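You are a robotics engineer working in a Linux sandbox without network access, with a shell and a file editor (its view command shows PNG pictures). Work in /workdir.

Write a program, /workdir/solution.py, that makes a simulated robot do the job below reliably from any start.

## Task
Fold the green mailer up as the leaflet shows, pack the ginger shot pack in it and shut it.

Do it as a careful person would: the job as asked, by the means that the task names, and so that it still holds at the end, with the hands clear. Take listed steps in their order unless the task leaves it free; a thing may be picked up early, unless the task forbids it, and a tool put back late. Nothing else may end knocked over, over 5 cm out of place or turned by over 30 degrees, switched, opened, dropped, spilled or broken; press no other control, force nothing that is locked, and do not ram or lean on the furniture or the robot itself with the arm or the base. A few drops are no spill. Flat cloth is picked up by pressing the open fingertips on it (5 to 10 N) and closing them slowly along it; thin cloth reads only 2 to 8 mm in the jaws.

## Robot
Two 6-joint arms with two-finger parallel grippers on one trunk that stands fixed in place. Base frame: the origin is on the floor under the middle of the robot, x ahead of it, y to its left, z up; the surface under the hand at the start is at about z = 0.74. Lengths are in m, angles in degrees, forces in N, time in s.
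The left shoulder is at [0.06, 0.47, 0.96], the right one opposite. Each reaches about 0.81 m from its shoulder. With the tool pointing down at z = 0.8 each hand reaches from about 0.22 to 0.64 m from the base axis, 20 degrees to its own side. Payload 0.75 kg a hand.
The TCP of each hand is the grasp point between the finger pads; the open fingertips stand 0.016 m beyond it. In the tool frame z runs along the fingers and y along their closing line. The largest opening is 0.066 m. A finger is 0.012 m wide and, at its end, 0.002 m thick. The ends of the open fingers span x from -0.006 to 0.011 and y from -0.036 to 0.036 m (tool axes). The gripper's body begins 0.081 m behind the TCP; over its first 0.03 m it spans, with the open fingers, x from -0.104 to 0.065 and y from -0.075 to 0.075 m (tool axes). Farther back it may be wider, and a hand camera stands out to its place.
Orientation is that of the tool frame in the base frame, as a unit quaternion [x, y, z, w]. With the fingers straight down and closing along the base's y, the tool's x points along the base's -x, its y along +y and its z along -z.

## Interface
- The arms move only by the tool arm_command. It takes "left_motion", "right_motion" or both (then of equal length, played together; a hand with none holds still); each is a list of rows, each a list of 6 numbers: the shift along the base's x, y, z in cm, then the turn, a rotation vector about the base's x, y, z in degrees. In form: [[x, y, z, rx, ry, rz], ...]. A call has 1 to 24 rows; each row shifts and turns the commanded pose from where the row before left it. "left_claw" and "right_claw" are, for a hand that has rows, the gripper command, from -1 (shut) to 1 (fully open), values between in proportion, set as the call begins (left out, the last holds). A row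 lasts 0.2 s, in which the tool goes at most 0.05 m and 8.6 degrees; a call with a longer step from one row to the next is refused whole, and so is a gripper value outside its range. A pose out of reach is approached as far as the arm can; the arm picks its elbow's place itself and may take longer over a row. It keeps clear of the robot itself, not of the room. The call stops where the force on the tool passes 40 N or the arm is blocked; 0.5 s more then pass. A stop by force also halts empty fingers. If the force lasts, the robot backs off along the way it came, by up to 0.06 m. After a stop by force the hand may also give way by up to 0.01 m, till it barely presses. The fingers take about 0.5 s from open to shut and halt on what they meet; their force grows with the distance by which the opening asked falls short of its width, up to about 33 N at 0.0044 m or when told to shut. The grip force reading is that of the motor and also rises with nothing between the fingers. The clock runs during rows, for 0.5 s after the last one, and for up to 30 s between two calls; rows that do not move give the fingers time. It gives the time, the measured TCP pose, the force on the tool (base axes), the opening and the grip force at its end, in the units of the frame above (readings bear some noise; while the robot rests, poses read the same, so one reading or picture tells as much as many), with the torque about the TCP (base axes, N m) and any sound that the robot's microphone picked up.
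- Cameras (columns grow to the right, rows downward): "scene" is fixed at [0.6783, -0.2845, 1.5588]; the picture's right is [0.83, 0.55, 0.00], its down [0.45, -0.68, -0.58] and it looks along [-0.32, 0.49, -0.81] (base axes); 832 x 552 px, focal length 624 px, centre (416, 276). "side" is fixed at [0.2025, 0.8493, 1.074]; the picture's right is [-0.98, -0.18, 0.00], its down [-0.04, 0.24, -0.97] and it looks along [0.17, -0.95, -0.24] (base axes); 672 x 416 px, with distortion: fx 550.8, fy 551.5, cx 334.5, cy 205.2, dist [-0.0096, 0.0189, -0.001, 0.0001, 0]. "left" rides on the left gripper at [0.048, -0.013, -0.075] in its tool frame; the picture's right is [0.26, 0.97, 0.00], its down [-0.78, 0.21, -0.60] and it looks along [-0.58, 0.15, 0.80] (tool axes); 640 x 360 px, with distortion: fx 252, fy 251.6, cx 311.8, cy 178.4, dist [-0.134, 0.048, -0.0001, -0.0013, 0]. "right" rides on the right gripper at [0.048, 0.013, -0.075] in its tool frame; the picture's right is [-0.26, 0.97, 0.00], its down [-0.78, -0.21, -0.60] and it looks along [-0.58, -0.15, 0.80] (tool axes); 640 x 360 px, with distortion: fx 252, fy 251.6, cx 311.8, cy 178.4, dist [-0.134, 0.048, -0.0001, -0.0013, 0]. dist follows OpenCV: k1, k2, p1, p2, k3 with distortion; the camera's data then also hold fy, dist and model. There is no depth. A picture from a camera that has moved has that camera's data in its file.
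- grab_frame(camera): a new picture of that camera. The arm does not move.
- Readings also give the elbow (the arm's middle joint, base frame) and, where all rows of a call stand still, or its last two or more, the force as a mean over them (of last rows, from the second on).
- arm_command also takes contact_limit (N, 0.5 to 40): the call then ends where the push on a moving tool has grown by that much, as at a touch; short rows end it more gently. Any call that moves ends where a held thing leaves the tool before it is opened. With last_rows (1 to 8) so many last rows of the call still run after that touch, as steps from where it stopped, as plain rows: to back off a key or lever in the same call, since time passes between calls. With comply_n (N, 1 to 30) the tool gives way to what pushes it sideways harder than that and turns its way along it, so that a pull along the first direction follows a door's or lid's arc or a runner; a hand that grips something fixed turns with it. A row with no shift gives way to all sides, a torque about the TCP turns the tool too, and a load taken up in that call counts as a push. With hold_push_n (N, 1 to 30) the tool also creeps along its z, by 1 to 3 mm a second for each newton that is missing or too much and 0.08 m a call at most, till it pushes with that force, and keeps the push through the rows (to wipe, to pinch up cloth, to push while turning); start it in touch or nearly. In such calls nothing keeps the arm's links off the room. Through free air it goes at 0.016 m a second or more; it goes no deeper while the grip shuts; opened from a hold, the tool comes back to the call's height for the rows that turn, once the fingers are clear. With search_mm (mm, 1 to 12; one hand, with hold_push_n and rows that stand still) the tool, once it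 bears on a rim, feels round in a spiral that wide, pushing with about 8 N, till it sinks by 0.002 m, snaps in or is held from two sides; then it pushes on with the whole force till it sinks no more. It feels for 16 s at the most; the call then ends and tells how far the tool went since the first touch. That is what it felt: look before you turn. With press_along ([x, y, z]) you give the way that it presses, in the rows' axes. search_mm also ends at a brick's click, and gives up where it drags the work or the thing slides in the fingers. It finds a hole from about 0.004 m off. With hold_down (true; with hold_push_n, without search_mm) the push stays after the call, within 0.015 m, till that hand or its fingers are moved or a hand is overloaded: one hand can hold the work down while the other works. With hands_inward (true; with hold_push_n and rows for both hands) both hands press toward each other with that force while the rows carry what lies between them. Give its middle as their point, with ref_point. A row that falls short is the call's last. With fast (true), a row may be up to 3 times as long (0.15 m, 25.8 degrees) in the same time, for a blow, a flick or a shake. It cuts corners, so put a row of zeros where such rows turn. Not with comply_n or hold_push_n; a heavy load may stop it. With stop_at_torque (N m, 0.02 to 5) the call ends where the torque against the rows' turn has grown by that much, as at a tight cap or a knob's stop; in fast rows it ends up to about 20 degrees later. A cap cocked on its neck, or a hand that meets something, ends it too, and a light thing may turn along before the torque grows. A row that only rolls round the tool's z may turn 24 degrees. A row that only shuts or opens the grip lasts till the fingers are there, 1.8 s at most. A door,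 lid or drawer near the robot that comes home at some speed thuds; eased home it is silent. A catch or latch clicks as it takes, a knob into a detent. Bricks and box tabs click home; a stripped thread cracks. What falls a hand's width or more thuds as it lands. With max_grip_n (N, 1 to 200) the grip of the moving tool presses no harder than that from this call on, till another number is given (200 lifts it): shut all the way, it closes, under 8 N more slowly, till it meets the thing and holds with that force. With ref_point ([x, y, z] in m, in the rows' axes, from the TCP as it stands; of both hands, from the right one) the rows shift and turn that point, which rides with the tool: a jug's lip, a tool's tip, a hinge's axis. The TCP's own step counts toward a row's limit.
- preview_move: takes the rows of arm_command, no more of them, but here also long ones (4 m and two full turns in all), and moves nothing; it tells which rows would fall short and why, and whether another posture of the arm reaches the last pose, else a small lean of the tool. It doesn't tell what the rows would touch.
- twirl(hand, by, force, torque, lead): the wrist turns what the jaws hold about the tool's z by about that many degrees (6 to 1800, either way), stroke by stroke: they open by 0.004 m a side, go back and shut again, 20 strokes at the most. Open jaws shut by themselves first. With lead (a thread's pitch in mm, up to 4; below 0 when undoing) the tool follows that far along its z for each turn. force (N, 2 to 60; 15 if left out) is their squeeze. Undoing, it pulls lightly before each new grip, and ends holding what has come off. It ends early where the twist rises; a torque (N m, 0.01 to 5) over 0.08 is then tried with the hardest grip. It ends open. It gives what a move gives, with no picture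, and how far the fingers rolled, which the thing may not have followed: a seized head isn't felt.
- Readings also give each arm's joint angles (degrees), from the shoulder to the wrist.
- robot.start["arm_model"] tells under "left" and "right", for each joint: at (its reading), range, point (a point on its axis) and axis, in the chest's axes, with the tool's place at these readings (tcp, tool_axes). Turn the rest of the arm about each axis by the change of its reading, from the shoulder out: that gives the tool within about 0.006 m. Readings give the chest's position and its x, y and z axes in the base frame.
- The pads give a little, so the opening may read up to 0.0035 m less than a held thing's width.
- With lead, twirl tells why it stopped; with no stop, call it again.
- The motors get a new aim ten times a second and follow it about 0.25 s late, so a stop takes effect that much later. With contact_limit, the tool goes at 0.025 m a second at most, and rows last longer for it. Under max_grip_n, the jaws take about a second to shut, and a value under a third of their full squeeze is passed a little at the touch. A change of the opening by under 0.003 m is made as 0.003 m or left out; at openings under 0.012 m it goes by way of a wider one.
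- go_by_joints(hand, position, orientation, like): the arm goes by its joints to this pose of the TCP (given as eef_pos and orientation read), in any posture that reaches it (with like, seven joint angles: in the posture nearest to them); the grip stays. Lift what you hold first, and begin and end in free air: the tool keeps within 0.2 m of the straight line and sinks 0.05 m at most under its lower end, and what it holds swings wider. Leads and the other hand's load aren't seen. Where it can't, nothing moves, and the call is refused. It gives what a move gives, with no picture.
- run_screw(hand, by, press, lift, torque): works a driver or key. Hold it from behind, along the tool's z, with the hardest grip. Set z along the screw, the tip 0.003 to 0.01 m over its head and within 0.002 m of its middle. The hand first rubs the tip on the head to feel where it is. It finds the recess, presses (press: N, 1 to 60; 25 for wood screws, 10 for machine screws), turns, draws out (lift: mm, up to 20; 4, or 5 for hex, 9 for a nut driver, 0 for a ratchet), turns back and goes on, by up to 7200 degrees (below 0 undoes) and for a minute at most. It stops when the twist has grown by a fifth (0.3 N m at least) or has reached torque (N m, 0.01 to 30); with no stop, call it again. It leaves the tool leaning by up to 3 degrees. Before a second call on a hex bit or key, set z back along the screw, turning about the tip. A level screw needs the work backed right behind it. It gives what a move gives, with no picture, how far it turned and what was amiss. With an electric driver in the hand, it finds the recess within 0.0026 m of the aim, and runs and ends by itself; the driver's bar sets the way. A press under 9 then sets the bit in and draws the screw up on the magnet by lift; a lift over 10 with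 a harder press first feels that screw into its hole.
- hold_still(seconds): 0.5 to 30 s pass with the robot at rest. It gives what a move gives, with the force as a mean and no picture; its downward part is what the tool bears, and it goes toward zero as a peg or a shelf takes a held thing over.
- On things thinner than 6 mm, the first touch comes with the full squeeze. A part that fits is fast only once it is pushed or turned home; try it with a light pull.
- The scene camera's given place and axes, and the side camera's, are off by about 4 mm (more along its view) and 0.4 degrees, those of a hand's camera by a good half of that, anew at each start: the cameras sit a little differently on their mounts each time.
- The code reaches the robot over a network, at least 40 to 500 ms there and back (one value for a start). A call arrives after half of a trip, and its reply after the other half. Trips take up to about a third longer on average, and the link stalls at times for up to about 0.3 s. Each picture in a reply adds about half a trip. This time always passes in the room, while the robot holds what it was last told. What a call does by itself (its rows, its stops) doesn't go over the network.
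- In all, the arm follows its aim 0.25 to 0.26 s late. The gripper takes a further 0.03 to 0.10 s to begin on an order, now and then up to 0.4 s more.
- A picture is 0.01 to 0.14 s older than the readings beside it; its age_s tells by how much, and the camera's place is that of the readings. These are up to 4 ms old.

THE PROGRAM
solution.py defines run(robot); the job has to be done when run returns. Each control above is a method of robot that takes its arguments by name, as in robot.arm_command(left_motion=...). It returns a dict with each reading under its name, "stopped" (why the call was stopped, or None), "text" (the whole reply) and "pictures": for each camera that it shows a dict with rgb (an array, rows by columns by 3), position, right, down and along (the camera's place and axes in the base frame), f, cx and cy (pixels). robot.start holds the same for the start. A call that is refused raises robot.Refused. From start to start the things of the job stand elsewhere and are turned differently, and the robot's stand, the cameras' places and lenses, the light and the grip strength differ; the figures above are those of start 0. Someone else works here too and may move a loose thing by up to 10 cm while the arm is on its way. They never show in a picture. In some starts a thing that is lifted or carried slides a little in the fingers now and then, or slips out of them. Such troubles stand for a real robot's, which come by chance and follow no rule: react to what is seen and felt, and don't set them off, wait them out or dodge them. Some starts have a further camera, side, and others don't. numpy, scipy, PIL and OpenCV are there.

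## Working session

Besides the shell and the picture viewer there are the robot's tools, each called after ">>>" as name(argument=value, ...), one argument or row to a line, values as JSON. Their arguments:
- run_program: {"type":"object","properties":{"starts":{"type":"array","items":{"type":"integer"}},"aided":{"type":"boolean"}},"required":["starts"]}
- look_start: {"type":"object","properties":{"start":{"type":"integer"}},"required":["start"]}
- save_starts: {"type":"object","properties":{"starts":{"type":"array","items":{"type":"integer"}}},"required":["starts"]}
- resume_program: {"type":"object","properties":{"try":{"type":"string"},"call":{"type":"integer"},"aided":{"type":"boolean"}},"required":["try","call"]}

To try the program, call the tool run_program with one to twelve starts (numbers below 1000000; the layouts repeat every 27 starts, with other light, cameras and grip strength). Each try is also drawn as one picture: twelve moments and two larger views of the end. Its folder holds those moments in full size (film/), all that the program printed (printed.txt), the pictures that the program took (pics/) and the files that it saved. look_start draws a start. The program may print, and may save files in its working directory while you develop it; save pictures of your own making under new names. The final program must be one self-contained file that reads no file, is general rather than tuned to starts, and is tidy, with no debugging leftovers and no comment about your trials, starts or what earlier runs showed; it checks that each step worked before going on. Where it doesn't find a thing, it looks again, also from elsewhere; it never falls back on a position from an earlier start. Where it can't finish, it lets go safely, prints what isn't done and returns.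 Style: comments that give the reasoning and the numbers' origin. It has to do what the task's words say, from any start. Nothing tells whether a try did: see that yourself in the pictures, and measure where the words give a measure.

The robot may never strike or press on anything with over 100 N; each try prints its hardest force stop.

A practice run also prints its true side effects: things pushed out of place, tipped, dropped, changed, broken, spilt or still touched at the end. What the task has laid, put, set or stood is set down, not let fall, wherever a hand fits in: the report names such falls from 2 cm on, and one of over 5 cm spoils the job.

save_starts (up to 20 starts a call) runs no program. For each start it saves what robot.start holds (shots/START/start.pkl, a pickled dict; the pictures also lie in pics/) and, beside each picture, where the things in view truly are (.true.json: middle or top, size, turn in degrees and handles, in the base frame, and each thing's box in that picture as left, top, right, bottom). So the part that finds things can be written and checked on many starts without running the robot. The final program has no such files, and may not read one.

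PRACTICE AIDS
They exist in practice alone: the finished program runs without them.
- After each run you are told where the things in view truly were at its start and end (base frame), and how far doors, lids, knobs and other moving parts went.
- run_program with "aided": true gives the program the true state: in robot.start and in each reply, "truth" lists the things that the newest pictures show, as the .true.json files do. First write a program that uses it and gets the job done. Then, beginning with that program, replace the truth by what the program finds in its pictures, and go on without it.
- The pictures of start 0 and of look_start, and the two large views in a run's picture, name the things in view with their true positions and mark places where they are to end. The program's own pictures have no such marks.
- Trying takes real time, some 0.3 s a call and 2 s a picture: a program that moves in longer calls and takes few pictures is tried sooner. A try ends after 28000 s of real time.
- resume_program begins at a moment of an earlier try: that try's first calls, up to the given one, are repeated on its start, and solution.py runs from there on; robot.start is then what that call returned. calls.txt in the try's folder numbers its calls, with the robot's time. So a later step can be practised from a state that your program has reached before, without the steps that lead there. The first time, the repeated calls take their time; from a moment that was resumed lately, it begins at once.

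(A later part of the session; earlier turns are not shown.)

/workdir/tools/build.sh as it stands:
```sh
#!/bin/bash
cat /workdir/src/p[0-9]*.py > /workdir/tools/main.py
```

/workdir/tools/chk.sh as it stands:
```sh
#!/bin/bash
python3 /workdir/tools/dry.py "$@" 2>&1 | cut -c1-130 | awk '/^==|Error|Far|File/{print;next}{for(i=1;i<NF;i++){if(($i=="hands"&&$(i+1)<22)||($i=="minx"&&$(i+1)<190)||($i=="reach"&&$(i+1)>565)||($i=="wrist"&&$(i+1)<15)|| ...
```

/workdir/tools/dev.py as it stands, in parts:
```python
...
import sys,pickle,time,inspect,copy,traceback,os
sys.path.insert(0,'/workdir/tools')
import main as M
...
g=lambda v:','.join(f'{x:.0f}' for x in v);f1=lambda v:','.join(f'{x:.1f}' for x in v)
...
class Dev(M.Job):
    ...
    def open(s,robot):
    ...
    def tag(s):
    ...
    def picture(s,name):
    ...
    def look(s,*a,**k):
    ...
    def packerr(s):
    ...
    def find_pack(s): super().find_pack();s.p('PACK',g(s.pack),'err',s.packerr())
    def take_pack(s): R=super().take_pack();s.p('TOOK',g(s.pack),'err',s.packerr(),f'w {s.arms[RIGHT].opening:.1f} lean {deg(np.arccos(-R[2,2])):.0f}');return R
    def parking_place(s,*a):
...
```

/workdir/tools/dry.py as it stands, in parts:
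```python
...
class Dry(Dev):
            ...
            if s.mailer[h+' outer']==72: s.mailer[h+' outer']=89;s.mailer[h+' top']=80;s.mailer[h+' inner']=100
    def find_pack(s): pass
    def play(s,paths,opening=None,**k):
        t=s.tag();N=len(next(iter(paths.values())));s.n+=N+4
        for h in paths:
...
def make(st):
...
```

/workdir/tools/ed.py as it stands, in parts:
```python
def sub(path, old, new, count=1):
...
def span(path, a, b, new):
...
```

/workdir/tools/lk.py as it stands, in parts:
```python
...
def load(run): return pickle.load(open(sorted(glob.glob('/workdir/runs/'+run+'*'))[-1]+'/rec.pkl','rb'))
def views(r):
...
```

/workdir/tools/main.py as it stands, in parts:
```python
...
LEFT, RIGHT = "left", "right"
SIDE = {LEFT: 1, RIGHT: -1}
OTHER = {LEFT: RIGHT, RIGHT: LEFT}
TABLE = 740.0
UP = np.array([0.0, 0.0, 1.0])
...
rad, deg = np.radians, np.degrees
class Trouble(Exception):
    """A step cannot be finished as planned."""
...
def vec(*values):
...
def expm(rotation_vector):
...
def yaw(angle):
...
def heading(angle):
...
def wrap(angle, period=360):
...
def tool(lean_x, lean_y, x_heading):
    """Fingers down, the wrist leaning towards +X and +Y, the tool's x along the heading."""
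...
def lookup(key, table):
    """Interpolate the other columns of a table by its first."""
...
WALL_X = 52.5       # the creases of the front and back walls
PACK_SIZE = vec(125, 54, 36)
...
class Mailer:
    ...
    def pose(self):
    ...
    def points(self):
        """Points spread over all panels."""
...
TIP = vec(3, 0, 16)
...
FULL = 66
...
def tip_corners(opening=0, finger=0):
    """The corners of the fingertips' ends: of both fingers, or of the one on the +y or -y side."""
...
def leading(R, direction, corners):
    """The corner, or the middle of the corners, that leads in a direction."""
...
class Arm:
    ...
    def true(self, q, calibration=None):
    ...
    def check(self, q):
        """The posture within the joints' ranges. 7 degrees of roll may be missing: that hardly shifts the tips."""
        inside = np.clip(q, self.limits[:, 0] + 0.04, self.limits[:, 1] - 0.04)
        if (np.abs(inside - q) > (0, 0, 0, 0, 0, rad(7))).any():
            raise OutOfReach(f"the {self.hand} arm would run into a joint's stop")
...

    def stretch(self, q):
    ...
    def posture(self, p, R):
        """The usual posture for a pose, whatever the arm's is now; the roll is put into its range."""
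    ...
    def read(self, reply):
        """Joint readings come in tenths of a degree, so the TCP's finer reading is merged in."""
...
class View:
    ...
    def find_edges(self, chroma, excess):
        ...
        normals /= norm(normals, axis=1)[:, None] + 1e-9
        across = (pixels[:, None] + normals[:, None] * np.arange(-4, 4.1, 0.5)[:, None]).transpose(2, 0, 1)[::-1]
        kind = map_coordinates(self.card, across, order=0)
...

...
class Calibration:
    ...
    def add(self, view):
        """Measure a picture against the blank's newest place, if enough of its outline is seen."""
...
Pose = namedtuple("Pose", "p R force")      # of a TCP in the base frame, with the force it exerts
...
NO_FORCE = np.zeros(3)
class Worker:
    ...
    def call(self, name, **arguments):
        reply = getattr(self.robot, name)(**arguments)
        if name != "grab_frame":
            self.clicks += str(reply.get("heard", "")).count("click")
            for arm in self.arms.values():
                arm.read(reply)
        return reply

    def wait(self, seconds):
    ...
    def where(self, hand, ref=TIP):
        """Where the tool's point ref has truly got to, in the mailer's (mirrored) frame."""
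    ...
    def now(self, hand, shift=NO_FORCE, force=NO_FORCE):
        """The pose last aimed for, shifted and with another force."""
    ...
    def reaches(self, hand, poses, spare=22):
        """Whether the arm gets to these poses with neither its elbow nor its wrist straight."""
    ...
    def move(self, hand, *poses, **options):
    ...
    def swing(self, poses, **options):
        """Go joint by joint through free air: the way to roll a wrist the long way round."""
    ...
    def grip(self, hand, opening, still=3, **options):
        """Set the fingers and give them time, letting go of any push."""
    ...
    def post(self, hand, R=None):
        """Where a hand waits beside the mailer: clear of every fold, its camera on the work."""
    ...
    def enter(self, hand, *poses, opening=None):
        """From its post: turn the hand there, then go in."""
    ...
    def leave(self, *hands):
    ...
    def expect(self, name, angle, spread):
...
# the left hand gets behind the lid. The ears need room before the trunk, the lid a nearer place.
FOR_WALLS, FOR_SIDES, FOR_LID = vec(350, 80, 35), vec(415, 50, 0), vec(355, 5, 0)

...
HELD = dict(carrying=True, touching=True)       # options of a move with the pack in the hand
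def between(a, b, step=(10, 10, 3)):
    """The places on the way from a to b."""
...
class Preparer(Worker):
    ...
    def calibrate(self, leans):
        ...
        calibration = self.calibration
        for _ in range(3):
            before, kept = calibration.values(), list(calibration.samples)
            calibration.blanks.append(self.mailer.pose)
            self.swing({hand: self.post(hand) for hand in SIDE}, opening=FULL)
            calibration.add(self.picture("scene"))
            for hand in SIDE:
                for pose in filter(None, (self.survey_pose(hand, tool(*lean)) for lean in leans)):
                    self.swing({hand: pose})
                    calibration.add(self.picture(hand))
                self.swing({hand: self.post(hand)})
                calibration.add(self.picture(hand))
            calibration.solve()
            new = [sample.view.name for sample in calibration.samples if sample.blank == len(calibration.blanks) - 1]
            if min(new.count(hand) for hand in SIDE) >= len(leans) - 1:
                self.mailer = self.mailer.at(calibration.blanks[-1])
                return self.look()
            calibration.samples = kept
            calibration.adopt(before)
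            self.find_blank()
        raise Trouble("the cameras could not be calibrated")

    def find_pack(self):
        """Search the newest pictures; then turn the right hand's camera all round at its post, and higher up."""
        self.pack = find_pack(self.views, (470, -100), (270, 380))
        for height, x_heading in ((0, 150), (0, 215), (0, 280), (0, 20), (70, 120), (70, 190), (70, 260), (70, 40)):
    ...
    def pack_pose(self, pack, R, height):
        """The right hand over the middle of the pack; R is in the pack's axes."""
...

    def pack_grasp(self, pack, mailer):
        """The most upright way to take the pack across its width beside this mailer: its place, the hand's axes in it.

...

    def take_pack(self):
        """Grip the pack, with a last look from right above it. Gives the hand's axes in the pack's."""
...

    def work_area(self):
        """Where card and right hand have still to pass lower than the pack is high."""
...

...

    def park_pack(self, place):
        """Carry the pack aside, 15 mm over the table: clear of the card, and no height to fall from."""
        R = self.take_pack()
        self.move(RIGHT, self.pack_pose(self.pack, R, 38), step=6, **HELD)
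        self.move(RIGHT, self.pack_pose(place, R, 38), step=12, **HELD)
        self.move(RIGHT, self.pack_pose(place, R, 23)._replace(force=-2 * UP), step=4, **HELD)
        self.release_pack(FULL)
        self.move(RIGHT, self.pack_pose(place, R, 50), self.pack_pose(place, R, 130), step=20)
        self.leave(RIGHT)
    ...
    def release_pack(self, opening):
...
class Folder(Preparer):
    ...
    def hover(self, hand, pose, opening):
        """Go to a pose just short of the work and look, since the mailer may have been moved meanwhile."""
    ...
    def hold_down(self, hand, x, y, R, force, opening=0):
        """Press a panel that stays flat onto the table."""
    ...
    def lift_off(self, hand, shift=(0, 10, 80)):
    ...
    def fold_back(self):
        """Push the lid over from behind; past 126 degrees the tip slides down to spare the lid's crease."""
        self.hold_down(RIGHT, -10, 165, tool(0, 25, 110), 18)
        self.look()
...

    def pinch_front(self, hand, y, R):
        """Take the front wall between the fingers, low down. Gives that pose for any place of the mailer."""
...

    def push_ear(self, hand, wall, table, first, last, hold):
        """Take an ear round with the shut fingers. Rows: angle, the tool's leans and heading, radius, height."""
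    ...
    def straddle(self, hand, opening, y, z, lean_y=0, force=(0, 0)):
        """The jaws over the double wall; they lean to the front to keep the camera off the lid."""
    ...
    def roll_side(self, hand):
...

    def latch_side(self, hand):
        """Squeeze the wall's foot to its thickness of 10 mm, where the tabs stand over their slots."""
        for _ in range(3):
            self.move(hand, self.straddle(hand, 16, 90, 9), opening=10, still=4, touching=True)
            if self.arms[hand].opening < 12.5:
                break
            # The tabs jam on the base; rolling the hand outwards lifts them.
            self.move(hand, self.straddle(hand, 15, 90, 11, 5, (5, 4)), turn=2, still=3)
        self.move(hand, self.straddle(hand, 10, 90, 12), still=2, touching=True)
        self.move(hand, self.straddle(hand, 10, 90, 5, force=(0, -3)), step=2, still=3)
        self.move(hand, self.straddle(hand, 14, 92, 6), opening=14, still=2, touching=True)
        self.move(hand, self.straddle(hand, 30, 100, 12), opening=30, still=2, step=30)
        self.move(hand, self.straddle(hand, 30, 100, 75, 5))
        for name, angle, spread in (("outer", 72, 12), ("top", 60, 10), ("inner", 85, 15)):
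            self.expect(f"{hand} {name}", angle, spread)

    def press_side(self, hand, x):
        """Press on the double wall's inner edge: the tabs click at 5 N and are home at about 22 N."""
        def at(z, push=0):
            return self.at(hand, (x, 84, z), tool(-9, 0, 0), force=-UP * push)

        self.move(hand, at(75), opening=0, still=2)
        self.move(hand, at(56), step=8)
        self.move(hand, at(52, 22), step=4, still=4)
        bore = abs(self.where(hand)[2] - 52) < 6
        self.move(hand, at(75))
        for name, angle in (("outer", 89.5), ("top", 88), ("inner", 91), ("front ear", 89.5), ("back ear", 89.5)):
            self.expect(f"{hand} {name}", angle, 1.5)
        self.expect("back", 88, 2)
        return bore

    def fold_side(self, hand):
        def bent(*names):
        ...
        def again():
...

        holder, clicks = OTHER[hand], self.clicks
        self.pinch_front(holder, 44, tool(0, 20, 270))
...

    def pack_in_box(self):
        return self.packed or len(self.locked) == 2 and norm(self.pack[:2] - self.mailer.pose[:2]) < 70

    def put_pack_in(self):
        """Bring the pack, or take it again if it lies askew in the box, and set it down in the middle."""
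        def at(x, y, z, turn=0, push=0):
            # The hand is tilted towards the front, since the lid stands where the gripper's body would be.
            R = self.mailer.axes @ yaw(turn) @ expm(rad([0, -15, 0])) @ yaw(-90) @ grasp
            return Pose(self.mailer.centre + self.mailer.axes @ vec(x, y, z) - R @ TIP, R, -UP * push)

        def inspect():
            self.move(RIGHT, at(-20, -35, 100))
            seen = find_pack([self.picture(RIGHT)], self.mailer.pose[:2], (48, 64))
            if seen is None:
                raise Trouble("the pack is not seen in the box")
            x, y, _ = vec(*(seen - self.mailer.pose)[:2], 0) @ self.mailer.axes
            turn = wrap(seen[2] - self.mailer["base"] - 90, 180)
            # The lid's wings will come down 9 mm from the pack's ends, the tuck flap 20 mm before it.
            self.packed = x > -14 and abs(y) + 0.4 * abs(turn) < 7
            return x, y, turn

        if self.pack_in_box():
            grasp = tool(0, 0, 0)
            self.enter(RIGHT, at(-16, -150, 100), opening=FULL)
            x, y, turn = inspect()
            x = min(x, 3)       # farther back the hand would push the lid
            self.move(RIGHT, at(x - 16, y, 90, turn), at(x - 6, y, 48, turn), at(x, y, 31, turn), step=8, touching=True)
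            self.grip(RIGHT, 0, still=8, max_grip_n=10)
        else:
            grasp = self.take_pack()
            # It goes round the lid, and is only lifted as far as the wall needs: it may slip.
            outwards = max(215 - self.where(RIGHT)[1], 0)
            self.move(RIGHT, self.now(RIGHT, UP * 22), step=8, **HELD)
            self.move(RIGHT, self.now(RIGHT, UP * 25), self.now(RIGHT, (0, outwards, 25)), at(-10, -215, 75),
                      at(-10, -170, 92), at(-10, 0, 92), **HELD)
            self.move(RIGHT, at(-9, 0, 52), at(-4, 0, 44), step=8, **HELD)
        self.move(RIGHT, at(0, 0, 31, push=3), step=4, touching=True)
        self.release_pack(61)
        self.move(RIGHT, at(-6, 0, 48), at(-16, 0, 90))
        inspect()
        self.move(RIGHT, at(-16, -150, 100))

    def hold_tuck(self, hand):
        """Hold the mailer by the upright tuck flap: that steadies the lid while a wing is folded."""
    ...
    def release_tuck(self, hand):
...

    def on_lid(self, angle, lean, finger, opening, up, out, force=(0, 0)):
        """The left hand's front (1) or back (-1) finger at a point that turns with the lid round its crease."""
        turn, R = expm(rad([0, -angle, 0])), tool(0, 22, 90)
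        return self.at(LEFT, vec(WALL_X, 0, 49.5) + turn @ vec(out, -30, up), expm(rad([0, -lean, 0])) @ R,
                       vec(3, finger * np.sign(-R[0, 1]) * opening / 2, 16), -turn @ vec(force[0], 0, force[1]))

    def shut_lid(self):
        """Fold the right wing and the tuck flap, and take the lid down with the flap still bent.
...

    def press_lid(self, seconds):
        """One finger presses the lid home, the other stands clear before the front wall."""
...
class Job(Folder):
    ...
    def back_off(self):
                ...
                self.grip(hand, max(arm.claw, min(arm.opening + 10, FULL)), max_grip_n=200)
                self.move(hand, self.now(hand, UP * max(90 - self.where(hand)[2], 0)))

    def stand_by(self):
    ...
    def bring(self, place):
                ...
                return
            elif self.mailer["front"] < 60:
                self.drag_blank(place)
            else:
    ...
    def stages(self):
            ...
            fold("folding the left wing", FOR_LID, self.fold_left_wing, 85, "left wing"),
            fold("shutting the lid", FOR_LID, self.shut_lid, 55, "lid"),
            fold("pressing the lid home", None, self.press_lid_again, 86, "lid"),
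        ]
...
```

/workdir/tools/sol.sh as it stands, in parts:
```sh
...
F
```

```bash
cd /workdir; cat tools/ed.py; cat > /tmp/e1.py <<'E'
import sys;sys.path.insert(0,'/workdir/tools')
from ed import *
# clicks
sub(W,'''        if name != "grab_frame":
            self.clicks += str(reply.get("heard", "")).count("click")
''','''        self.clicks += str(reply.get("heard", "")).count("click")
        if name != "grab_frame":
''')
span(F,'    def latch_side(self, hand):','    def press_side(','''    def latch_side(self, hand):
        """Squeeze the wall's foot to its thickness of 10 mm, where the tabs stand over their slots.

        Often they click in at once. Else a harder squeeze gets them all the way, and a push takes them down.
        """
        for opening, down in ((10, 3), (7, 4), (7, 7), (5, 10)):
            self.move(hand, self.straddle(hand, 13, 90, 9), opening=opening, still=4, touching=True)
            if self.arms[hand].opening > 12.5:
                # The tabs jam on the base; rolling the hand outwards lifts them.
                self.move(hand, self.straddle(hand, 15, 90, 11, 5, (5, 4)), turn=2, still=3)
            self.move(hand, self.straddle(hand, 10, 90, 12), still=2, touching=True)
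            self.move(hand, self.straddle(hand, 10, 90, 5, force=(0, -down)), step=2, still=3)
            if self.tabs_in(hand):
                break
        self.move(hand, self.straddle(hand, 14, 92, 6), opening=14, still=2, touching=True)
        self.move(hand, self.straddle(hand, 30, 100, 12), opening=30, still=2, step=30)
        self.move(hand, self.straddle(hand, 30, 100, 75, 5))
        for name, angle, spread in (("outer", 72, 12), ("top", 60, 10), ("inner", 85, 15)):
            self.expect(f"{hand} {name}", angle, spread)

    def tabs_in(self, hand):
        """Each side has two tabs, each of which clicks once; nothing else here does."""
        return self.clicks >= 2 * len(self.locked | {hand})

''')
span(F,'    def press_side(','    def fold_side(','''    def press_side(self, hand, x):
        """Press on the double wall's inner edge: the tabs are home at about 22 N."""
        def at(z, push=0):
            return self.at(hand, (x, 83, z), tool(-9, 0, 0), force=vec(0, -0.1, -1) * push)

        self.move(hand, at(75), opening=0, still=2)
        self.move(hand, at(56), step=8)
        self.move(hand, at(52, 22), step=4, still=4)
        bore = abs(self.where(hand)[2] - 52) < 6
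        self.move(hand, at(75))
        return bore

''')
sub(F,'holder, clicks = OTHER[hand], self.clicks','holder = OTHER[hand]')
span(F,'''        for _ in range(3):
            if 35 <= bent("outer") < 80:''','    def pack_in_box(','''        for _ in range(3):
            if self.tabs_in(hand) or bent("outer") < 35:
                break
            if bent("outer") < 80:
                self.roll_side(hand)
            else:
                self.enter(hand, self.straddle(hand, 30, 100, 90), opening=30)
                self.move(hand, self.straddle(hand, 30, 100, 12), step=8, touching=True)
            self.latch_side(hand)
            again()
        if bent("outer") < 80:
            raise Trouble(f"the {hand} side wall does not stay up")
        self.enter(hand, self.straddle(hand, 0, 100, 90), opening=0)
        # First in the middle, then over each tab if the two have not been heard.
        for x in (0, -25, 15):
            if self.press_side(hand, x) and self.tabs_in(hand):
                self.locked.add(hand)
                for name, angle in (("outer", 89.5), ("top", 90), ("inner", 89), ("front ear", 89.5), ("back ear", 89.5)):
                    self.expect(f"{hand} {name}", angle, 1.5)
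                self.expect("back", 88, 2)
                break
        self.release_front(holder)

''')
span(F,'    def put_pack_in(self):','    def hold_tuck(','''    def put_pack_in(self):
        """Set the pack down in the middle of the box, and take it again for as long as it lies askew."""
        def at(x, y, z, turn=0, push=0):
            # The hand is tilted towards the front, since the lid stands where the gripper's body would be.
            R = self.mailer.axes @ yaw(turn) @ expm(rad([0, 15 / grasp[2, 2], 0])) @ yaw(-90) @ grasp
            return Pose(self.mailer.centre + self.mailer.axes @ vec(x, y, z) - R @ TIP, R, -UP * push)

        def set_down(y):
            self.move(RIGHT, at(-3, y, 31, push=3), step=4, touching=True)
            self.release_pack(61)
            self.move(RIGHT, at(-8, y, 48), at(-16, y, 90))

        grasp = tool(0, 0, 0)
        if self.pack_in_box():
            self.enter(RIGHT, at(-16, -150, 100), opening=FULL)
        else:
            grasp, beyond = self.take_pack()
            # It goes round the lid, and is only lifted as far as the wall needs: it may slip.
            outwards = max(215 - self.where(RIGHT)[1], 0)
            self.move(RIGHT, self.now(RIGHT, UP * 22), step=8, **HELD)
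            self.move(RIGHT, self.now(RIGHT, UP * 25), self.now(RIGHT, (0, outwards, 25)), at(-10, -215, 75),
                      at(-10, -170, 92), at(-10, beyond, 92), step=20, **HELD)
            self.move(RIGHT, at(-9, beyond, 52), at(-5, beyond, 44), step=8, **HELD)
            set_down(beyond)
        grasp = tool(0, 0, 0)
        # The lid's wings will come down 9 mm from the pack's ends, the tuck flap 20 mm before it.
        for leeway in (4.5, 5.5, 7):
            self.move(RIGHT, at(-20, -35, 100), opening=FULL)
            self.look()
            seen = find_pack(self.views[1:2], self.mailer.pose[:2], (48, 64))
            if seen is None:
                raise Trouble("the pack is not seen in the box")
            x, y, _ = vec(*(seen - self.mailer.pose)[:2], 0) @ self.mailer.axes
            turn = wrap(seen[2] - self.mailer["base"] - 90, 180)
            self.packed = x > -14 and abs(y) + 0.4 * abs(turn) < leeway
            if self.packed:
                break
            x = min(x, 1)       # farther back the hand would push the lid
            self.move(RIGHT, at(x - 16, y, 90, turn), at(x - 6, y, 48, turn), at(x, y, 31, turn), step=8, touching=True)
            self.grip(RIGHT, 0, still=8, max_grip_n=10)
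            middle = -self.where(RIGHT)[1] - y
            self.move(RIGHT, at(x, y, 38, turn), at(-3, middle, 38), step=4, touching=True)
            set_down(middle)
        self.move(RIGHT, at(-16, -150, 100))

''')
span(F,'    def shut_lid(self):','    def press_lid(self','''    def fold_right_wing(self):
        """While the right hand holds wing and lid, the left bends the tuck flap.

        The lid has no catch: the flap has to spring against the front wall to hold it. So the flap
        is bent no farther than it needs to get in.
        """
        def on_tuck(x, z, lean_x, force=(0, 0), y=-30):
            R = tool(lean_x, 22, 90)
            return self.at(LEFT, (55.5 + x, y, 151 + z), R, vec(3, np.sign(-R[0, 1]) * 17, 16), vec(force[0], 0, force[1]))

        self.hold_tuck(LEFT)
        self.squeeze_wing(RIGHT)
        self.lean(RIGHT, (0, 0, -6))
        self.release_tuck(LEFT)
        self.move(LEFT, on_tuck(22, 32, -12, y=115), on_tuck(22, 27, -12), step=20, opening=34)
        self.move(LEFT, on_tuck(-10, 29, -12, (-3, 0)), on_tuck(-28, 26, -12, (-4, -2)), on_tuck(-35, 14, -8, (-2, -3)),
                  on_tuck(-31, 0, -3, (0, -5)), on_tuck(-27, -9, 0, (0, -5)), step=6)
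        self.expect("tuck", 64, 10)
        self.wait(5)
        self.move(LEFT, on_tuck(-28, 10, 0), on_tuck(-28, 38, 0), on_tuck(-28, 38, 0, y=160), step=20)
        self.release_wing(RIGHT, 40)

    def shut_lid(self):
        """One finger keeps the tuck flap bent, the other lies behind the lid and takes it down."""
        def cage(angle, up=92, force=(0.5, 5), y=-30):
            lean, = lookup(angle, [(0, 0), (40, 13), (55, 20), (74, 35)])
            return self.on_lid(angle, lean, 1, 34, up, -26, force, y)

        def slope():
            return self.mailer["lid"] + self.mailer["back"] - 90

        # The right fingertips stand behind the back wall, in line with the push of closing. They come
        # from aslant, so that the gripper's body stays beside the mailer.
        R = tool(26, 44, 45)
        self.enter(RIGHT, self.at(RIGHT, (80, 160, 90), R), opening=0)
        self.hover(LEFT, lambda: cage(slope(), 140, (0, 0), 160), 34)
        self.move(RIGHT, self.at(RIGHT, (78, 75, 30), R))
        self.move(RIGHT, self.at(RIGHT, (56, 55, 22), R, leading(R, heading(180), tip_corners())), step=8, touching=True)
        self.move(LEFT, cage(slope(), 140, (0, 0)), step=25)
        self.move(LEFT, cage(slope(), 120, (0, 0)), cage(slope(), 105, (0, 4)), cage(slope(), 92, (0, 5)), step=5)
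        self.move(LEFT, *map(cage, np.linspace(slope(), 74, 8)[1:]), step=6)
        self.move(LEFT, self.on_lid(76, 12, -1, 34, 76, 1.5, (2, 0)))
        self.press_lid(5)
        self.move(RIGHT, self.at(RIGHT, (78, 75, 30), R), self.at(RIGHT, (80, 160, 90), R))

''')
sub(F,'def on_lid(self, angle, lean, finger, opening, up, out, force=(0, 0)):','def on_lid(self, angle, lean, finger, opening, up, out, force=(0, 0), y=-30):')
sub(F,'turn @ vec(out, -30, up)','turn @ vec(out, y, up)')
sub(J,'''            fold("shutting the lid", FOR_LID, self.shut_lid, 55, "lid"),
''','''            fold("folding the right wing and the tuck flap", FOR_LID, self.fold_right_wing, 45, "tuck", "right wing"),
            fold("shutting the lid", FOR_LID, self.shut_lid, 70, "lid"),
''')
sub(J,'''                self.move(hand, self.now(hand, UP * max(90 - self.where(hand)[2], 0)))
''','''                # From above the lid, the way out stays above it.
                _, y, z = self.where(hand)
                up = max((205 if z > 160 else 90) - z, 0)
                self.move(hand, self.now(hand, UP * up), self.now(hand, (0, max(190 - y, 0), up)))
''')
sub(J,'''            elif self.mailer["front"] < 60:
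''','''            elif self.mailer["lid"] > 20:       # it hides the front wall, by which the mailer is carried
                return
            elif self.mailer["front"] < 60:
''')
# carrying the finished box
span(F,'    def pinch_front(','    def push_ear(','''    def pinch_front(self, hand, y, R, z=16, opening=40):
        """Take the front wall between the fingers, low down. Gives that pose for any place of the mailer."""
        def at(z, x=-WALL_X, frame=None):
            return self.at(hand, (x, y, z), R, frame=frame)

        self.hover(hand, lambda: at(85, -58), opening)
        self.move(hand, at(70, -58), at(z, -56))
        self.move(hand, at(z), opening=0, still=3, touching=True)
        if not 0.5 < self.arms[hand].opening < 8:
            raise Trouble("the front wall is not between the fingers")
        self.expect("front", 89, 3)
        return lambda pose: at(z, frame=self.mailer.at(pose))

    def release_front(self, hand, opening=40):
        self.lean(hand, NO_FORCE)
        self.grip(hand, opening)
        self.lift_off(hand, (-8, 20, 75))

    def carry(self, goal):
        """Slide the mailer along by its front wall."""
        if len(self.locked) == 2:       # the fingers spare the pack, the gripper's body the wings
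            y, R, z, opening = 40, tool(-8, 20, 270), 30, 24
        elif self.mailer["right outer"] > 45:
            y, R, z, opening = 44, tool(0, 20, 270), 16, 40
        else:
            y, R, z, opening = 25, tool(0, 12, 270), 16, 40
        ends = [self.at(RIGHT, (-WALL_X, y, z), R, frame=end) for end in (self.mailer, self.mailer.at(goal))]
        hand, front = RIGHT if self.reaches(RIGHT, ends, 10) else LEFT, self.mailer["front"]
        pinched = self.pinch_front(hand, y, R, z, opening)
        way = between(self.mailer.pose, goal, (12, 12, 4))
        self.mailer = self.mailer.at(goal)
        self.move(hand, *map(pinched, way), touching=True)
        self.release_front(hand, opening)
        self.expect("front", front, 4)

''')
span(S,'    def take_pack(self):','    def work_area(','''    def pull_pack(self):
        """Draw the pack nearer under the fingertips, by its near end so that it swings into line."""
        toward, pack = self.from_shoulder(self.pack)
        spot = vec(*pack[:2], TABLE + PACK_SIZE[2]) + heading(pack[2]) * 30

        def at(R, nearer, z, push=0):
            lowest = leading(R, -UP, tip_corners())
            return Pose(spot + heading(toward) * nearer + UP * z - R @ lowest, R, (heading(toward) * 0.3 - UP) * push)

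        leans = (yaw(toward) @ tool(lean, 0, 0) for lean in (16, 28, 40, 48))
        R = next((R for R in leans if self.reaches(RIGHT, [at(R, 0, 0), at(R, 0, 25)], spare=10)), None)
        if R is None:
            raise Trouble("the pack lies out of reach")
        self.enter(RIGHT, at(R, 50, 90), at(R, 0, 25), opening=0)
        self.move(RIGHT, at(R, 0, 6), at(R, 0, 0, 6), step=4)
        self.move(RIGHT, at(R, 55, 0, 6), step=8)
        self.move(RIGHT, at(R, 55, 20), at(R, 65, 90))

    def take_pack(self):
        """Grip the pack, with a last look from right above it.

        Gives the hand's axes in the pack's, and how far beyond the fingertips its middle lies along it.
        """
        for _ in range(5):
            pack, R = self.pack_grasp(self.pack, self.mailer)
            if pack is None:
                self.pull_pack()
            else:
                nearer = pack + heading(pack[2]) * 35
                self.enter(RIGHT, self.pack_pose(nearer, R, 130), self.pack_pose(nearer, R, 90), opening=FULL)
                seen = find_pack([self.picture(RIGHT)], pack[:2], (50, 50))
                if seen is not None and norm(seen[:2] - pack[:2]) < 30 and abs(wrap(seen[2] - pack[2], 180)) < 15:
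                    self.pack = pack = vec(*seen[:2], pack[2] + wrap(seen[2] - pack[2], 180))
                    self.move(RIGHT, self.pack_pose(pack, R, 50))
                    self.move(RIGHT, self.pack_pose(pack, R, 23), step=8)
                    # 10 N holds the pack without denting the carton.
                    self.grip(RIGHT, 0, still=8, max_grip_n=10)
                    if abs(self.arms[RIGHT].opening - PACK_SIZE[1]) < 6:
                        p, axes = self.arms[RIGHT].true(self.arms[RIGHT].q)
                        return R, (vec(*pack[:2], 0) - p - axes @ TIP) @ heading(pack[2])
                    self.grip(RIGHT, FULL, max_grip_n=200)
                self.move(RIGHT, self.pack_pose(pack, R, 60), self.pack_pose(nearer, R, 130), step=25)
            self.leave(RIGHT)
            self.look()
            self.find_pack()
        raise Trouble("the pack could not be gripped")

''')
span(S,'    def pack_grasp(','        across = ','''    def from_shoulder(self, pack):
        """The heading from the pack to the right shoulder, and the pack headed with its nearer end."""
        away = self.arms[RIGHT].points[0, :2] - pack[:2]
        toward = deg(np.arctan2(away[1], away[0]))
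        return toward, vec(*pack[:2], toward + wrap(pack[2] - toward, 180))

    def pack_grasp(self, pack, mailer):
        """The most upright way to take the pack across its width: its place, and the hand's axes in it.

        The wrist leans towards the shoulder to reach farther, and the gripper has to clear this mailer.
        """
        toward, pack = self.from_shoulder(pack)
''')
span(S,'    def park_pack(','        self.release_pack(FULL)','''    def park_pack(self, place):
        """Carry the pack aside 45 mm over the table: clear of low things, and no great height to fall from."""
        R, _ = self.take_pack()
        self.move(RIGHT, self.pack_pose(self.pack, R, 45), self.pack_pose(self.pack, R, 70), step=9, **HELD)
        self.move(RIGHT, self.pack_pose(place, R, 70), step=20, **HELD)
        self.move(RIGHT, self.pack_pose(place, R, 33), step=10, **HELD)
        self.move(RIGHT, self.pack_pose(place, R, 23)._replace(force=-2 * UP), step=4, **HELD)
''')
sub('/workdir/tools/dev.py',"R=super().take_pack();s.p('TOOK',g(s.pack),'err',s.packerr(),f'w {s.arms[RIGHT].opening:.1f} lean {deg(np.arccos(-R[2,2])):.0f}');return R","R,b=super().take_pack();s.p('TOOK',g(s.pack),'err',s.packerr(),f'w {s.arms[RIGHT].opening:.1f} lean {deg(np.arccos(-R[2,2])):.0f} beyond {b:.1f}');return R,b")
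sub('/workdir/tools/dry.py',"    def find_pack(s): pass","    def find_pack(s): pass\n    def tabs_in(s,h): return s.mailer[h+' outer']>70 or 'latch' in s.tag()")
E
python3 /tmp/e1.py; tools/build.sh; python3 tools/dry.py
```

```text
def sub(path, old, new, count=1):
    path='/workdir/'+path;s=open(path).read()
    assert s.count(old)>=1,(path,old)
    open(path,'w').write(s.replace(old,new,count))
def span(path, a, b, new):
    path='/workdir/'+path;s=open(path).read();i=s.index(a);j=s.index(b,i) if b else len(s)
    open(path,'w').write(s[:i]+new+s[j:])
G,A,V,W,S,F,J=('src/'+n+'.py' for n in('p1_geometry','p2_arm','p3_vision','p4_worker','p5_setup','p6_folds','p7_job'))
== folding the front wall 22
== raising the back wall 310
== folding the back wall 591
== folding the left ears 813
   push_ear:1429 l minx 187
   push_ear:1430 l wrist 14
== folding the right ears 1236
   push_ear:1429 r minx 186
== locking the right side wall 1540
   roll_side:1538 r hands 20
== locking the left side wall 2555
   roll_side:1538 l hands 20
== putting the pack in 3620Traceback (most recent call last):
  File "/tmp/e1.py", line 288, in <module>
    sub('/workdir/tools/dev.py',"R=super().take_pack();s.p('TOOK',g(s.pack),'err',s.packerr(),f'w {s.arms[RIGHT].opening:.1f} lean {deg(np.arccos(-R[2,2])):.0f}');return R","R,b=super().take_pack();s.p('TOOK',g(s.pack),'err',s.packerr(),f'w {s.arms[RIGHT].opening:.1f} lean {deg(np.arccos(-R[2,2])):.0f} beyond {b:.1f}');return R,b")
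    ~~~^^^^^^^^^^^^^^^^^^^^^^^^^^^^^^^^^^^^^^^^^^^^^^^^^^^^^^^^^^^^^^^^^^^^^^^^^^^^^^^^^^^^^^^^^^^^^^^^^^^^^^^^^^^^^^^^^^^^^^^^^^^^^^^^^^^^^^^^^^^^^^^^^^^^^^^^^^^^^^^^^^^^^^^^^^^^^^^^^^^^^^^^^^^^^^^^^^^^^^^^^^^^^^^^^^^^^^^^^^^^^^^^^^^^^^^^^^^^^^^^^^^^^^^^^^^^^^^^^^^^^^^^^^^^^^^^^^^^^^^^^^^^^^^^^^^^^^^^^^^^^^^^^^^^^^^^^^^^^^^^^^^^^^
  File "/workdir/tools/ed.py", line 2, in sub
    path='/workdir/'+path;s=open(path).read()
                            ~~~~^^^^^^
FileNotFoundError: [Errno 2] No such file or directory: '/workdir//workdir/tools/dev.py'
Traceback (most recent call last):
  File "/workdir/tools/dry.py", line 42, in <module>
    try: place is None or j.bring(place);step();j.leave(LEFT,RIGHT)
                                         ~~~~^^
  File "/workdir/tools/main.py", line 1639, in put_pack_in
    grasp, beyond = self.take_pack()
                    ~~~~~~~~~~~~~~^^
  File "/workdir/tools/dev.py", line 95, in take_pack
    def take_pack(s): R=super().take_pack();s.p('TOOK',g(s.pack),'err',s.packerr(),f'w {s.arms[RIGHT].opening:.1f} lean {deg(np.arccos(-R[2,2])):.0f}');return R
                                                                                                                                        ~^^^^^
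TypeError: tuple indices must be integers or slices, not tuple
```

```bash
cd /workdir; cat > /tmp/e2.py <<'E'
import sys;sys.path.insert(0,'/workdir/tools')
from ed import *
sub('tools/dev.py',"R=super().take_pack();s.p('TOOK',g(s.pack),'err',s.packerr(),f'w {s.arms[RIGHT].opening:.1f} lean {deg(np.arccos(-R[2,2])):.0f}');return R","R,b=super().take_pack();s.p('TOOK',g(s.pack),'err',s.packerr(),f'w {s.arms[RIGHT].opening:.1f} lean {deg(np.arccos(-R[2,2])):.0f} beyond {b:.1f}');return R,b")
sub('tools/dry.py',"        t=s.tag();N=","        t=s.tag();s.clicks+=2*('latch' in t);N=")
span(F,'    def tabs_in(self','    def press_side(','')
s=open('/workdir/'+F).read()
s=s.replace('''        for _ in range(3):
            if self.tabs_in(hand) or bent("outer") < 35:
                break
            if bent("outer") < 80:
                self.roll_side(hand)
''','''        # Each side has two tabs, each of which clicks once; nothing else here does.
        for _ in range(3):
            if bent("outer") < 35 or bent("outer") >= 80 and self.clicks >= 2:
                break
            if bent("outer") < 80:
                self.clicks = 0
                self.roll_side(hand)
''').replace('self.tabs_in(hand)','self.clicks >= 2')
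open('/workdir/'+F,'w').write(s)
E
python3 /tmp/e2.py; tools/build.sh; python3 tools/dry.py | tail -14
cat > tools/mc.py <<'E'
"""Monte-Carlo dry run: real calibrations, mailer anywhere within the place's tolerance"""
import sys;sys.path.insert(0,'/workdir/tools')
from dry import *
import glob,collections
rng=np.random.default_rng(int(sys.argv[1]));states=glob.glob('/workdir/runs/06[0-9]*/state_1.pkl')+glob.glob('/workdir/runs/0[7-9]*/state_1.pkl')
class Fast(Dry):
    def p(s,*a): pass
    def tag(s): return super().tag()
    def play(s,paths,opening=None,**k):
        t=s.tag();s.clicks+=2*('latch' in t)
        for h in paths:
            a=s.arms[h]
            if opening is not None: a.opening=opening or (54 if 'pack' in t else 6 if 'wing' in t else 3)
            for q,_ in paths[h]:
                v=worst.setdefault(t,[0,999,0]);v[0]=max(v[0],a.stretch(q));v[1]=min(v[1],abs(deg(q[4])));v[2]=max(v[2],abs(deg(q[5])))
            a.goal,a.force=paths[h][-1];a.q=a.goal
worst={};fails=collections.Counter()
for it in range(int(sys.argv[2])):
    j=make(26);j.__class__=Fast;j.arms=pickle.load(open(rng.choice(states),'rb')).arms;j.for_walls=vec(rng.choice([350,380]),80,35);j.mailer=j.mailer.at(j.for_walls);j.pack=vec(516,-216,-90)
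    for what,place,step,done,_ in j.stages()[1:]:
        if place is not None:
            try:
                if norm(j.mailer.pose-place)>30: j.carry(place);j.leave(LEFT,RIGHT)
            except Trouble as e: fails[('carry',what,str(e)[:30])]+=1
            j.mailer=j.mailer.at(place+np.r_[heading(rng.uniform(0,360))[:2]*16,rng.choice([-7,7])])
        pose=j.mailer.pose
        j.swing({h:j.post(h) for h in SIDE})
        try: step();j.leave(LEFT,RIGHT)
        except Trouble as e:
            tb=[f'{x.name}:{x.lineno}' for x in traceback.extract_tb(e.__traceback__)][1:4];print(what,tb,g(pose),str(e)[:30]);fails[(what,tb[-1])]+=1
print(fails)
for t,v in worst.items():
    if v[0]>592 or v[1]<8 or v[2]>171: print(t,g(v))
E
time python3 tools/mc.py 1 25
```

```text
== folding the right ears 1236
   push_ear:1429 r minx 186
== locking the right side wall 1540
   roll_side:1538 r hands 20
== locking the left side wall 2127
   roll_side:1538 l hands 20
== putting the pack in 2766
TOOK 516,-216,-90 err  w 54.0 lean 0 beyond -0.0
== folding the left wing 2912
== folding the right wing and the tuck flap 3091
== shutting the lid 3331
   shut_lid:1762 l card 5
   shut_lid:1763 l card 3
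== pressing the lid home 3519
folding the back wall ['fold_back:1356', 'hold_down:1292', 'hover:1280'] 374,95,42 the right arm does not reach [
locking the left side wall ['<lambda>:1868', 'fold_side:1599', 'roll_side:1526'] 364,19,-7 the left arm would run into a 
folding the back wall ['fold_back:1356', 'hold_down:1292', 'hover:1280'] 390,68,42 the right arm does not reach [
locking the left side wall ['<lambda>:1868', 'fold_side:1599', 'roll_side:1525'] 366,17,-7 the left arm would run into a 
folding the back wall ['fold_back:1356', 'hold_down:1295', 'move:775'] 369,69,42 the right arm would run into a
folding the back wall ['fold_back:1356', 'hold_down:1292', 'hover:1280'] 376,96,42 the right arm does not reach [
locking the left side wall ['<lambda>:1868', 'fold_side:1599', 'roll_side:1525'] 350,20,-7 the left arm would run into a 
locking the left side wall ['<lambda>:1868', 'fold_side:1599', 'roll_side:1525'] 364,18,-7 the left arm would run into a 
locking the left side wall ['<lambda>:1868', 'fold_side:1599', 'roll_side:1525'] 343,16,-7 the left arm would run into a 
folding the back wall ['fold_back:1356', 'hold_down:1292', 'hover:1280'] 395,85,42 the right arm does not reach [
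locking the left side wall ['<lambda>:1868', 'fold_side:1599', 'roll_side:1525'] 370,11,-7 the left arm would run into a 
folding the back wall ['fold_back:1356', 'hold_down:1293', 'move:775'] 361,91,42 the right arm would run into a
locking the left side wall ['<lambda>:1868', 'fold_side:1599', 'roll_side:1525'] 356,21,-7 the left arm would run into a 
folding the back wall ['fold_back:1356', 'hold_down:1293', 'move:775'] 355,95,42 the right arm would run into a
locking the left side wall ['<lambda>:1868', 'fold_side:1599', 'roll_side:1525'] 350,20,-7 the left arm would run into a 
Counter({('locking the left side wall', 'roll_side:1525'): 7, ('folding the back wall', 'hover:1280'): 4, ('folding the back wall', 'move:775'): 3, ('carry', 'folding the left ears', 'the left arm would run into a '): 2, ('locking the left side wall', 'roll_side:1526'): 1})
enter:860 596,31,173
enter:861 598,15,171
hold_down:1293 595,14,117
lift_off:1298 595,12,143
leave:864 578,24,173
roll_side:1525 474,12,173
roll_side:1526 497,12,173
roll_side:1527 504,12,173
roll_side:1538 570,11,173
real	0m37.738s
user	0m37.129s
sys	0m0.212s
```

```bash
cd /workdir; cat > /tmp/t12.py <<'E'
import sys;sys.path.insert(0,'/workdir/tools')
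from dry import *
j=make(26)
for h,places in((LEFT,((355,5,0),(355,20,-7))),(RIGHT,((415,50,0),(415,35,7)))):
  a=j.arms[h];a.limits=a.limits*3
  for pl in places:
    j.mailer=j.mailer.at(pl);out=[]
    for y,z,ly,xh in((190,90,18,10),(190,60,18,10),(165,50,20,8),(128,64,25,4),(100,69,27,0),(71,56,27,0),(79,21,12,0),(79,9,0,0)):
        p=j.at(h,(0,y,z),tool(-9,ly,xh),vec(3,13,16));q=a.posture(p.p,p.R);out.append(f'{deg(q[4]):.0f}/{deg(q[5]):.0f}')
    print(h,pl,*out)
E
python3 /tmp/t12.py
```

```text
left (355, 5, 0) 27/-148 22/-154 20/-158 20/-168 20/-170 19/-165 29/-129 44/-117
left (355, 20, -7) 32/-164 27/-169 25/-174 26/178 26/176 24/180 29/-144 41/-127
right (415, 50, 0) 34/-143 30/-145 28/-148 28/-155 28/-158 28/-153 41/-130 56/-122
right (415, 35, 7) 39/-157 34/-159 33/-162 33/-169 33/-171 33/-167 41/-143 54/-132
```

```bash
cd /workdir; cat > /tmp/e3.py <<'E'
import sys;sys.path.insert(0,'/workdir/tools')
from ed import *
span(F,'        if len(self.locked) == 2:       # the fingers','        ends = [','''        # Once the sides are up, the fingers have to spare the pack and the gripper's body the wings.
        lean, z, opening = (-8, 30, 24) if len(self.locked) == 2 else (0, 16, 40)
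        y, R = 44, tool(lean, 20, 270)
''')
sub(F,'self.hold_down(RIGHT, -10, 165, tool(0, 25, 110), 18)','self.hold_down(RIGHT, -15, 165, tool(-12, 25, 110), 18)')
sub(A,'7 degrees of roll may be missing: that hardly shifts the tips.','12 degrees of roll may be missing: that hardly shifts the tips.')
sub(A,'rad(7))).any()','rad(12))).any()')
sub(S,'vec(355, 5, 0)','vec(355, 2, 1)')
E
python3 /tmp/e3.py; tools/build.sh; python3 tools/dry.py; python3 tools/mc.py 1 40; python3 /tmp/t4.py | grep -v -E '^(==|PARK|TOOK|  grasp True)' | head -30
```

```text
== folding the front wall 22
== raising the back wall 310
== folding the back wall 591
== folding the left ears 813
   push_ear:1426 l minx 187
   push_ear:1427 l wrist 14
== folding the right ears 1233
   push_ear:1426 r minx 186
== locking the right side wall 1537
   roll_side:1535 r hands 20
== locking the left side wall 2124
   roll_side:1535 l hands 20
== putting the pack in 2764
TOOK 516,-216,-90 err  w 54.0 lean 0 beyond -0.0
== folding the left wing 2910
== folding the right wing and the tuck flap 3090
== shutting the lid 3330
   shut_lid:1759 l card 5
   shut_lid:1760 l card 3
== pressing the lid home 3519
shutting the lid ['shut_lid:1755', 'move:775', 'move_together:787'] 371,-2,8 the right arm would run into a
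shutting the lid ['shut_lid:1755', 'move:775', 'move_together:787'] 360,17,8 the right arm would run into a
shutting the lid ['shut_lid:1755', 'move:775', 'move_together:787'] 367,13,8 the right arm would run into a
Counter({('shutting the lid', 'move_together:787'): 3})
enter:860 509,30,173
enter:861 596,13,171
hold_down:1293 595,13,117
lift_off:1298 595,12,145
leave:864 578,23,173
roll_side:1522 474,9,173
roll_side:1523 497,9,173
roll_side:1524 504,9,173
roll_side:1535 570,8,173
  survey [5, 4]
  survey [4, 5]
  again 324,31,22
  survey [5, 4]
  again 322,57,9
   drag_blank:1178 l r reach 570
  survey [5, 4]
  again 354,67,38
   drag_blank:1178 l r reach 571
  survey [5, 4]
  survey [5, 4]
   enter:861 r reach 574
  survey [5, 4]
   enter:861 r reach 575
  survey [5, 4]
  survey [5, 4]
  survey [5, 4]
  survey [5, 4]
   drag_blank:1178 l r reach 572
```

```bash
cd /workdir; sed -i 's/(78, 75, 30)/(70, 75, 30)/g; s/R = tool(26, 44, 45)/R = tool(24, 44, 45)/' src/p6_folds.py; tools/build.sh; python3 tools/mc.py 1 40 | head -3; tools/sol.sh 8 99 064_start11
```

```text
Counter()
enter:860 509,30,173
enter:861 596,13,171
/workdir/runs/064_start11 == 8 call 470 clock 958 real 1144
```

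>>> resume_program(
  try="064_start11",
  call=470,
  aided=true,
)

```text
start 11: the program ran to its end; ended at 1177 s after 113 calls; force stops 0; side effects: none; picture: runs/066_start11/film.png
truly, at the start (base frame, m): green mailer middle [0.383, 0.127, 0.741], turned -67.0 degrees; ginger shot pack middle [0.661, -0.173, 0.758], turned 0.0 degrees; green mailer inside top [0.387, 0.128, 0.743], turned -67.0 degrees; small mixer base middle [0.375, -0.675, 0.758], turned -90.0 degrees; drying rest middle [0.415, -0.79, 0.747], turned -90.0 degrees; green mailer left outer wall middle [0.339, 0.23, 0.741], turned to -0.0 degrees (shut 90.0, open 0.0); green mailer left wall top middle [0.328, 0.255, 0.741], turned to 0.0 degrees (shut 90.0, open 0.0); green mailer left back ear middle [0.41, 0.255, 0.741], turned to 0.0 degrees (shut 90.0, open 0.0); green mailer left inner wall middle [0.317, 0.28, 0.741], turned to 0.0 degrees (shut 90.0, open 0.0); green mailer left front ear middle [0.272, 0.196, 0.741], turned to -0.0 degrees (shut 90.0, open 0.0); green mailer back wall middle [0.454, 0.157, 0.741], turned to -0.0 degrees (shut 90.0, open 0.0); green mailer front wall middle [0.313, 0.097, 0.741], turned to 0.0 degrees (shut 90.0, open 0.0); travel blender motor middle [0.535, -0.54, 0.791], turned -90.0 degrees; green mailer left lid wing middle [0.486, 0.274, 0.741], turned to 0.0 degrees (shut 90.0, open 0.0); green mailer lid middle [0.522, 0.187, 0.741], turned to -0.0 degrees (shut 90.0, open 0.0); green mailer right outer wall middle [0.428, 0.023, 0.741], turned to 0.0 degrees (shut 90.0, open 0.0)
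truly, at the end (base frame, m): green mailer middle [0.359, -0.003, 0.741], turned -94.0 degrees; ginger shot pack middle [0.363, -0.004, 0.761], turned 84.0 degrees; green mailer inside top [0.363, -0.003, 0.743], turned -94.0 degrees; pineapple cube middle [0.41, -0.275, 0.764], turned -111.0 degrees; green mailer right wall top middle [0.353, -0.088, 0.789], turned to 93.8 degrees (shut 90.0, open 0.0); green mailer left wall top middle [0.366, 0.082, 0.79], turned to 87.6 degrees (shut 90.0, open 0.0); green mailer right outer wall middle [0.353, -0.091, 0.766], turned to 89.4 degrees (shut 90.0, open 0.0); green mailer left outer wall middle [0.366, 0.085, 0.766], turned to 89.4 degrees (shut 90.0, open 0.0); green mailer right back ear middle [0.382, -0.09, 0.763], turned to 89.5 degrees (shut 90.0, open 0.0); green mailer left front ear middle [0.336, 0.084, 0.764], turned to 89.4 degrees (shut 90.0, open 0.0); green mailer right inner wall middle [0.353, -0.084, 0.765], turned to 85.4 degrees (shut 90.0, open 0.0); green mailer right front ear middle [0.323, -0.085, 0.764], turned to 89.4 degrees (shut 90.0, open 0.0); green mailer left inner wall middle [0.366, 0.078, 0.766], turned to 91.5 degrees (shut 90.0, open 0.0); green mailer right lid wing middle [0.354, -0.076, 0.77], turned to 103.2 degrees (shut 90.0, open 0.0); green mailer left lid wing middle [0.365, 0.07, 0.77], turned to 102.0 degrees (shut 90.0, open 0.0); kale wad middle [0.481, -0.25, 0.764], turned -85.0 degrees
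truly, parts that move: green mailer left outer wall turns from 90 (shut) to 0 (open) degrees: -0 at the start, -0 to 90.6 on the way, 89.4 at the end; green mailer left wall top turns from 90 (shut) to 0 (open) degrees: 0 at the start, 0 to 99.7 on the way, 87.6 at the end; green mailer left back ear turns from 90 (shut) to 0 (open) degrees: 0 at the start, -16.5 to 146.9 on the way, 89.5 at the end; green mailer left inner wall turns from 90 (shut) to 0 (open) degrees: 0 at the start, 0 to 100 on the way, 91.5 at the end; green mailer left front ear turns from 90 (shut) to 0 (open) degrees: -0 at the start, -14.7 to 144.3 on the way, 89.4 at the end; green mailer back wall turns from 90 (shut) to 0 (open) degrees: -0 at the start, -0 to 143.6 on the way, 91.5 at the end; green mailer front wall turns from 90 (shut) to 0 (open) degrees: 0 at the start, 0 to 141.6 on the way, 89 at the end; green mailer left lid wing turns from 90 (shut) to 0 (open) degrees: 0 at the start, 0 to 172 on the way, 102 at the end
```

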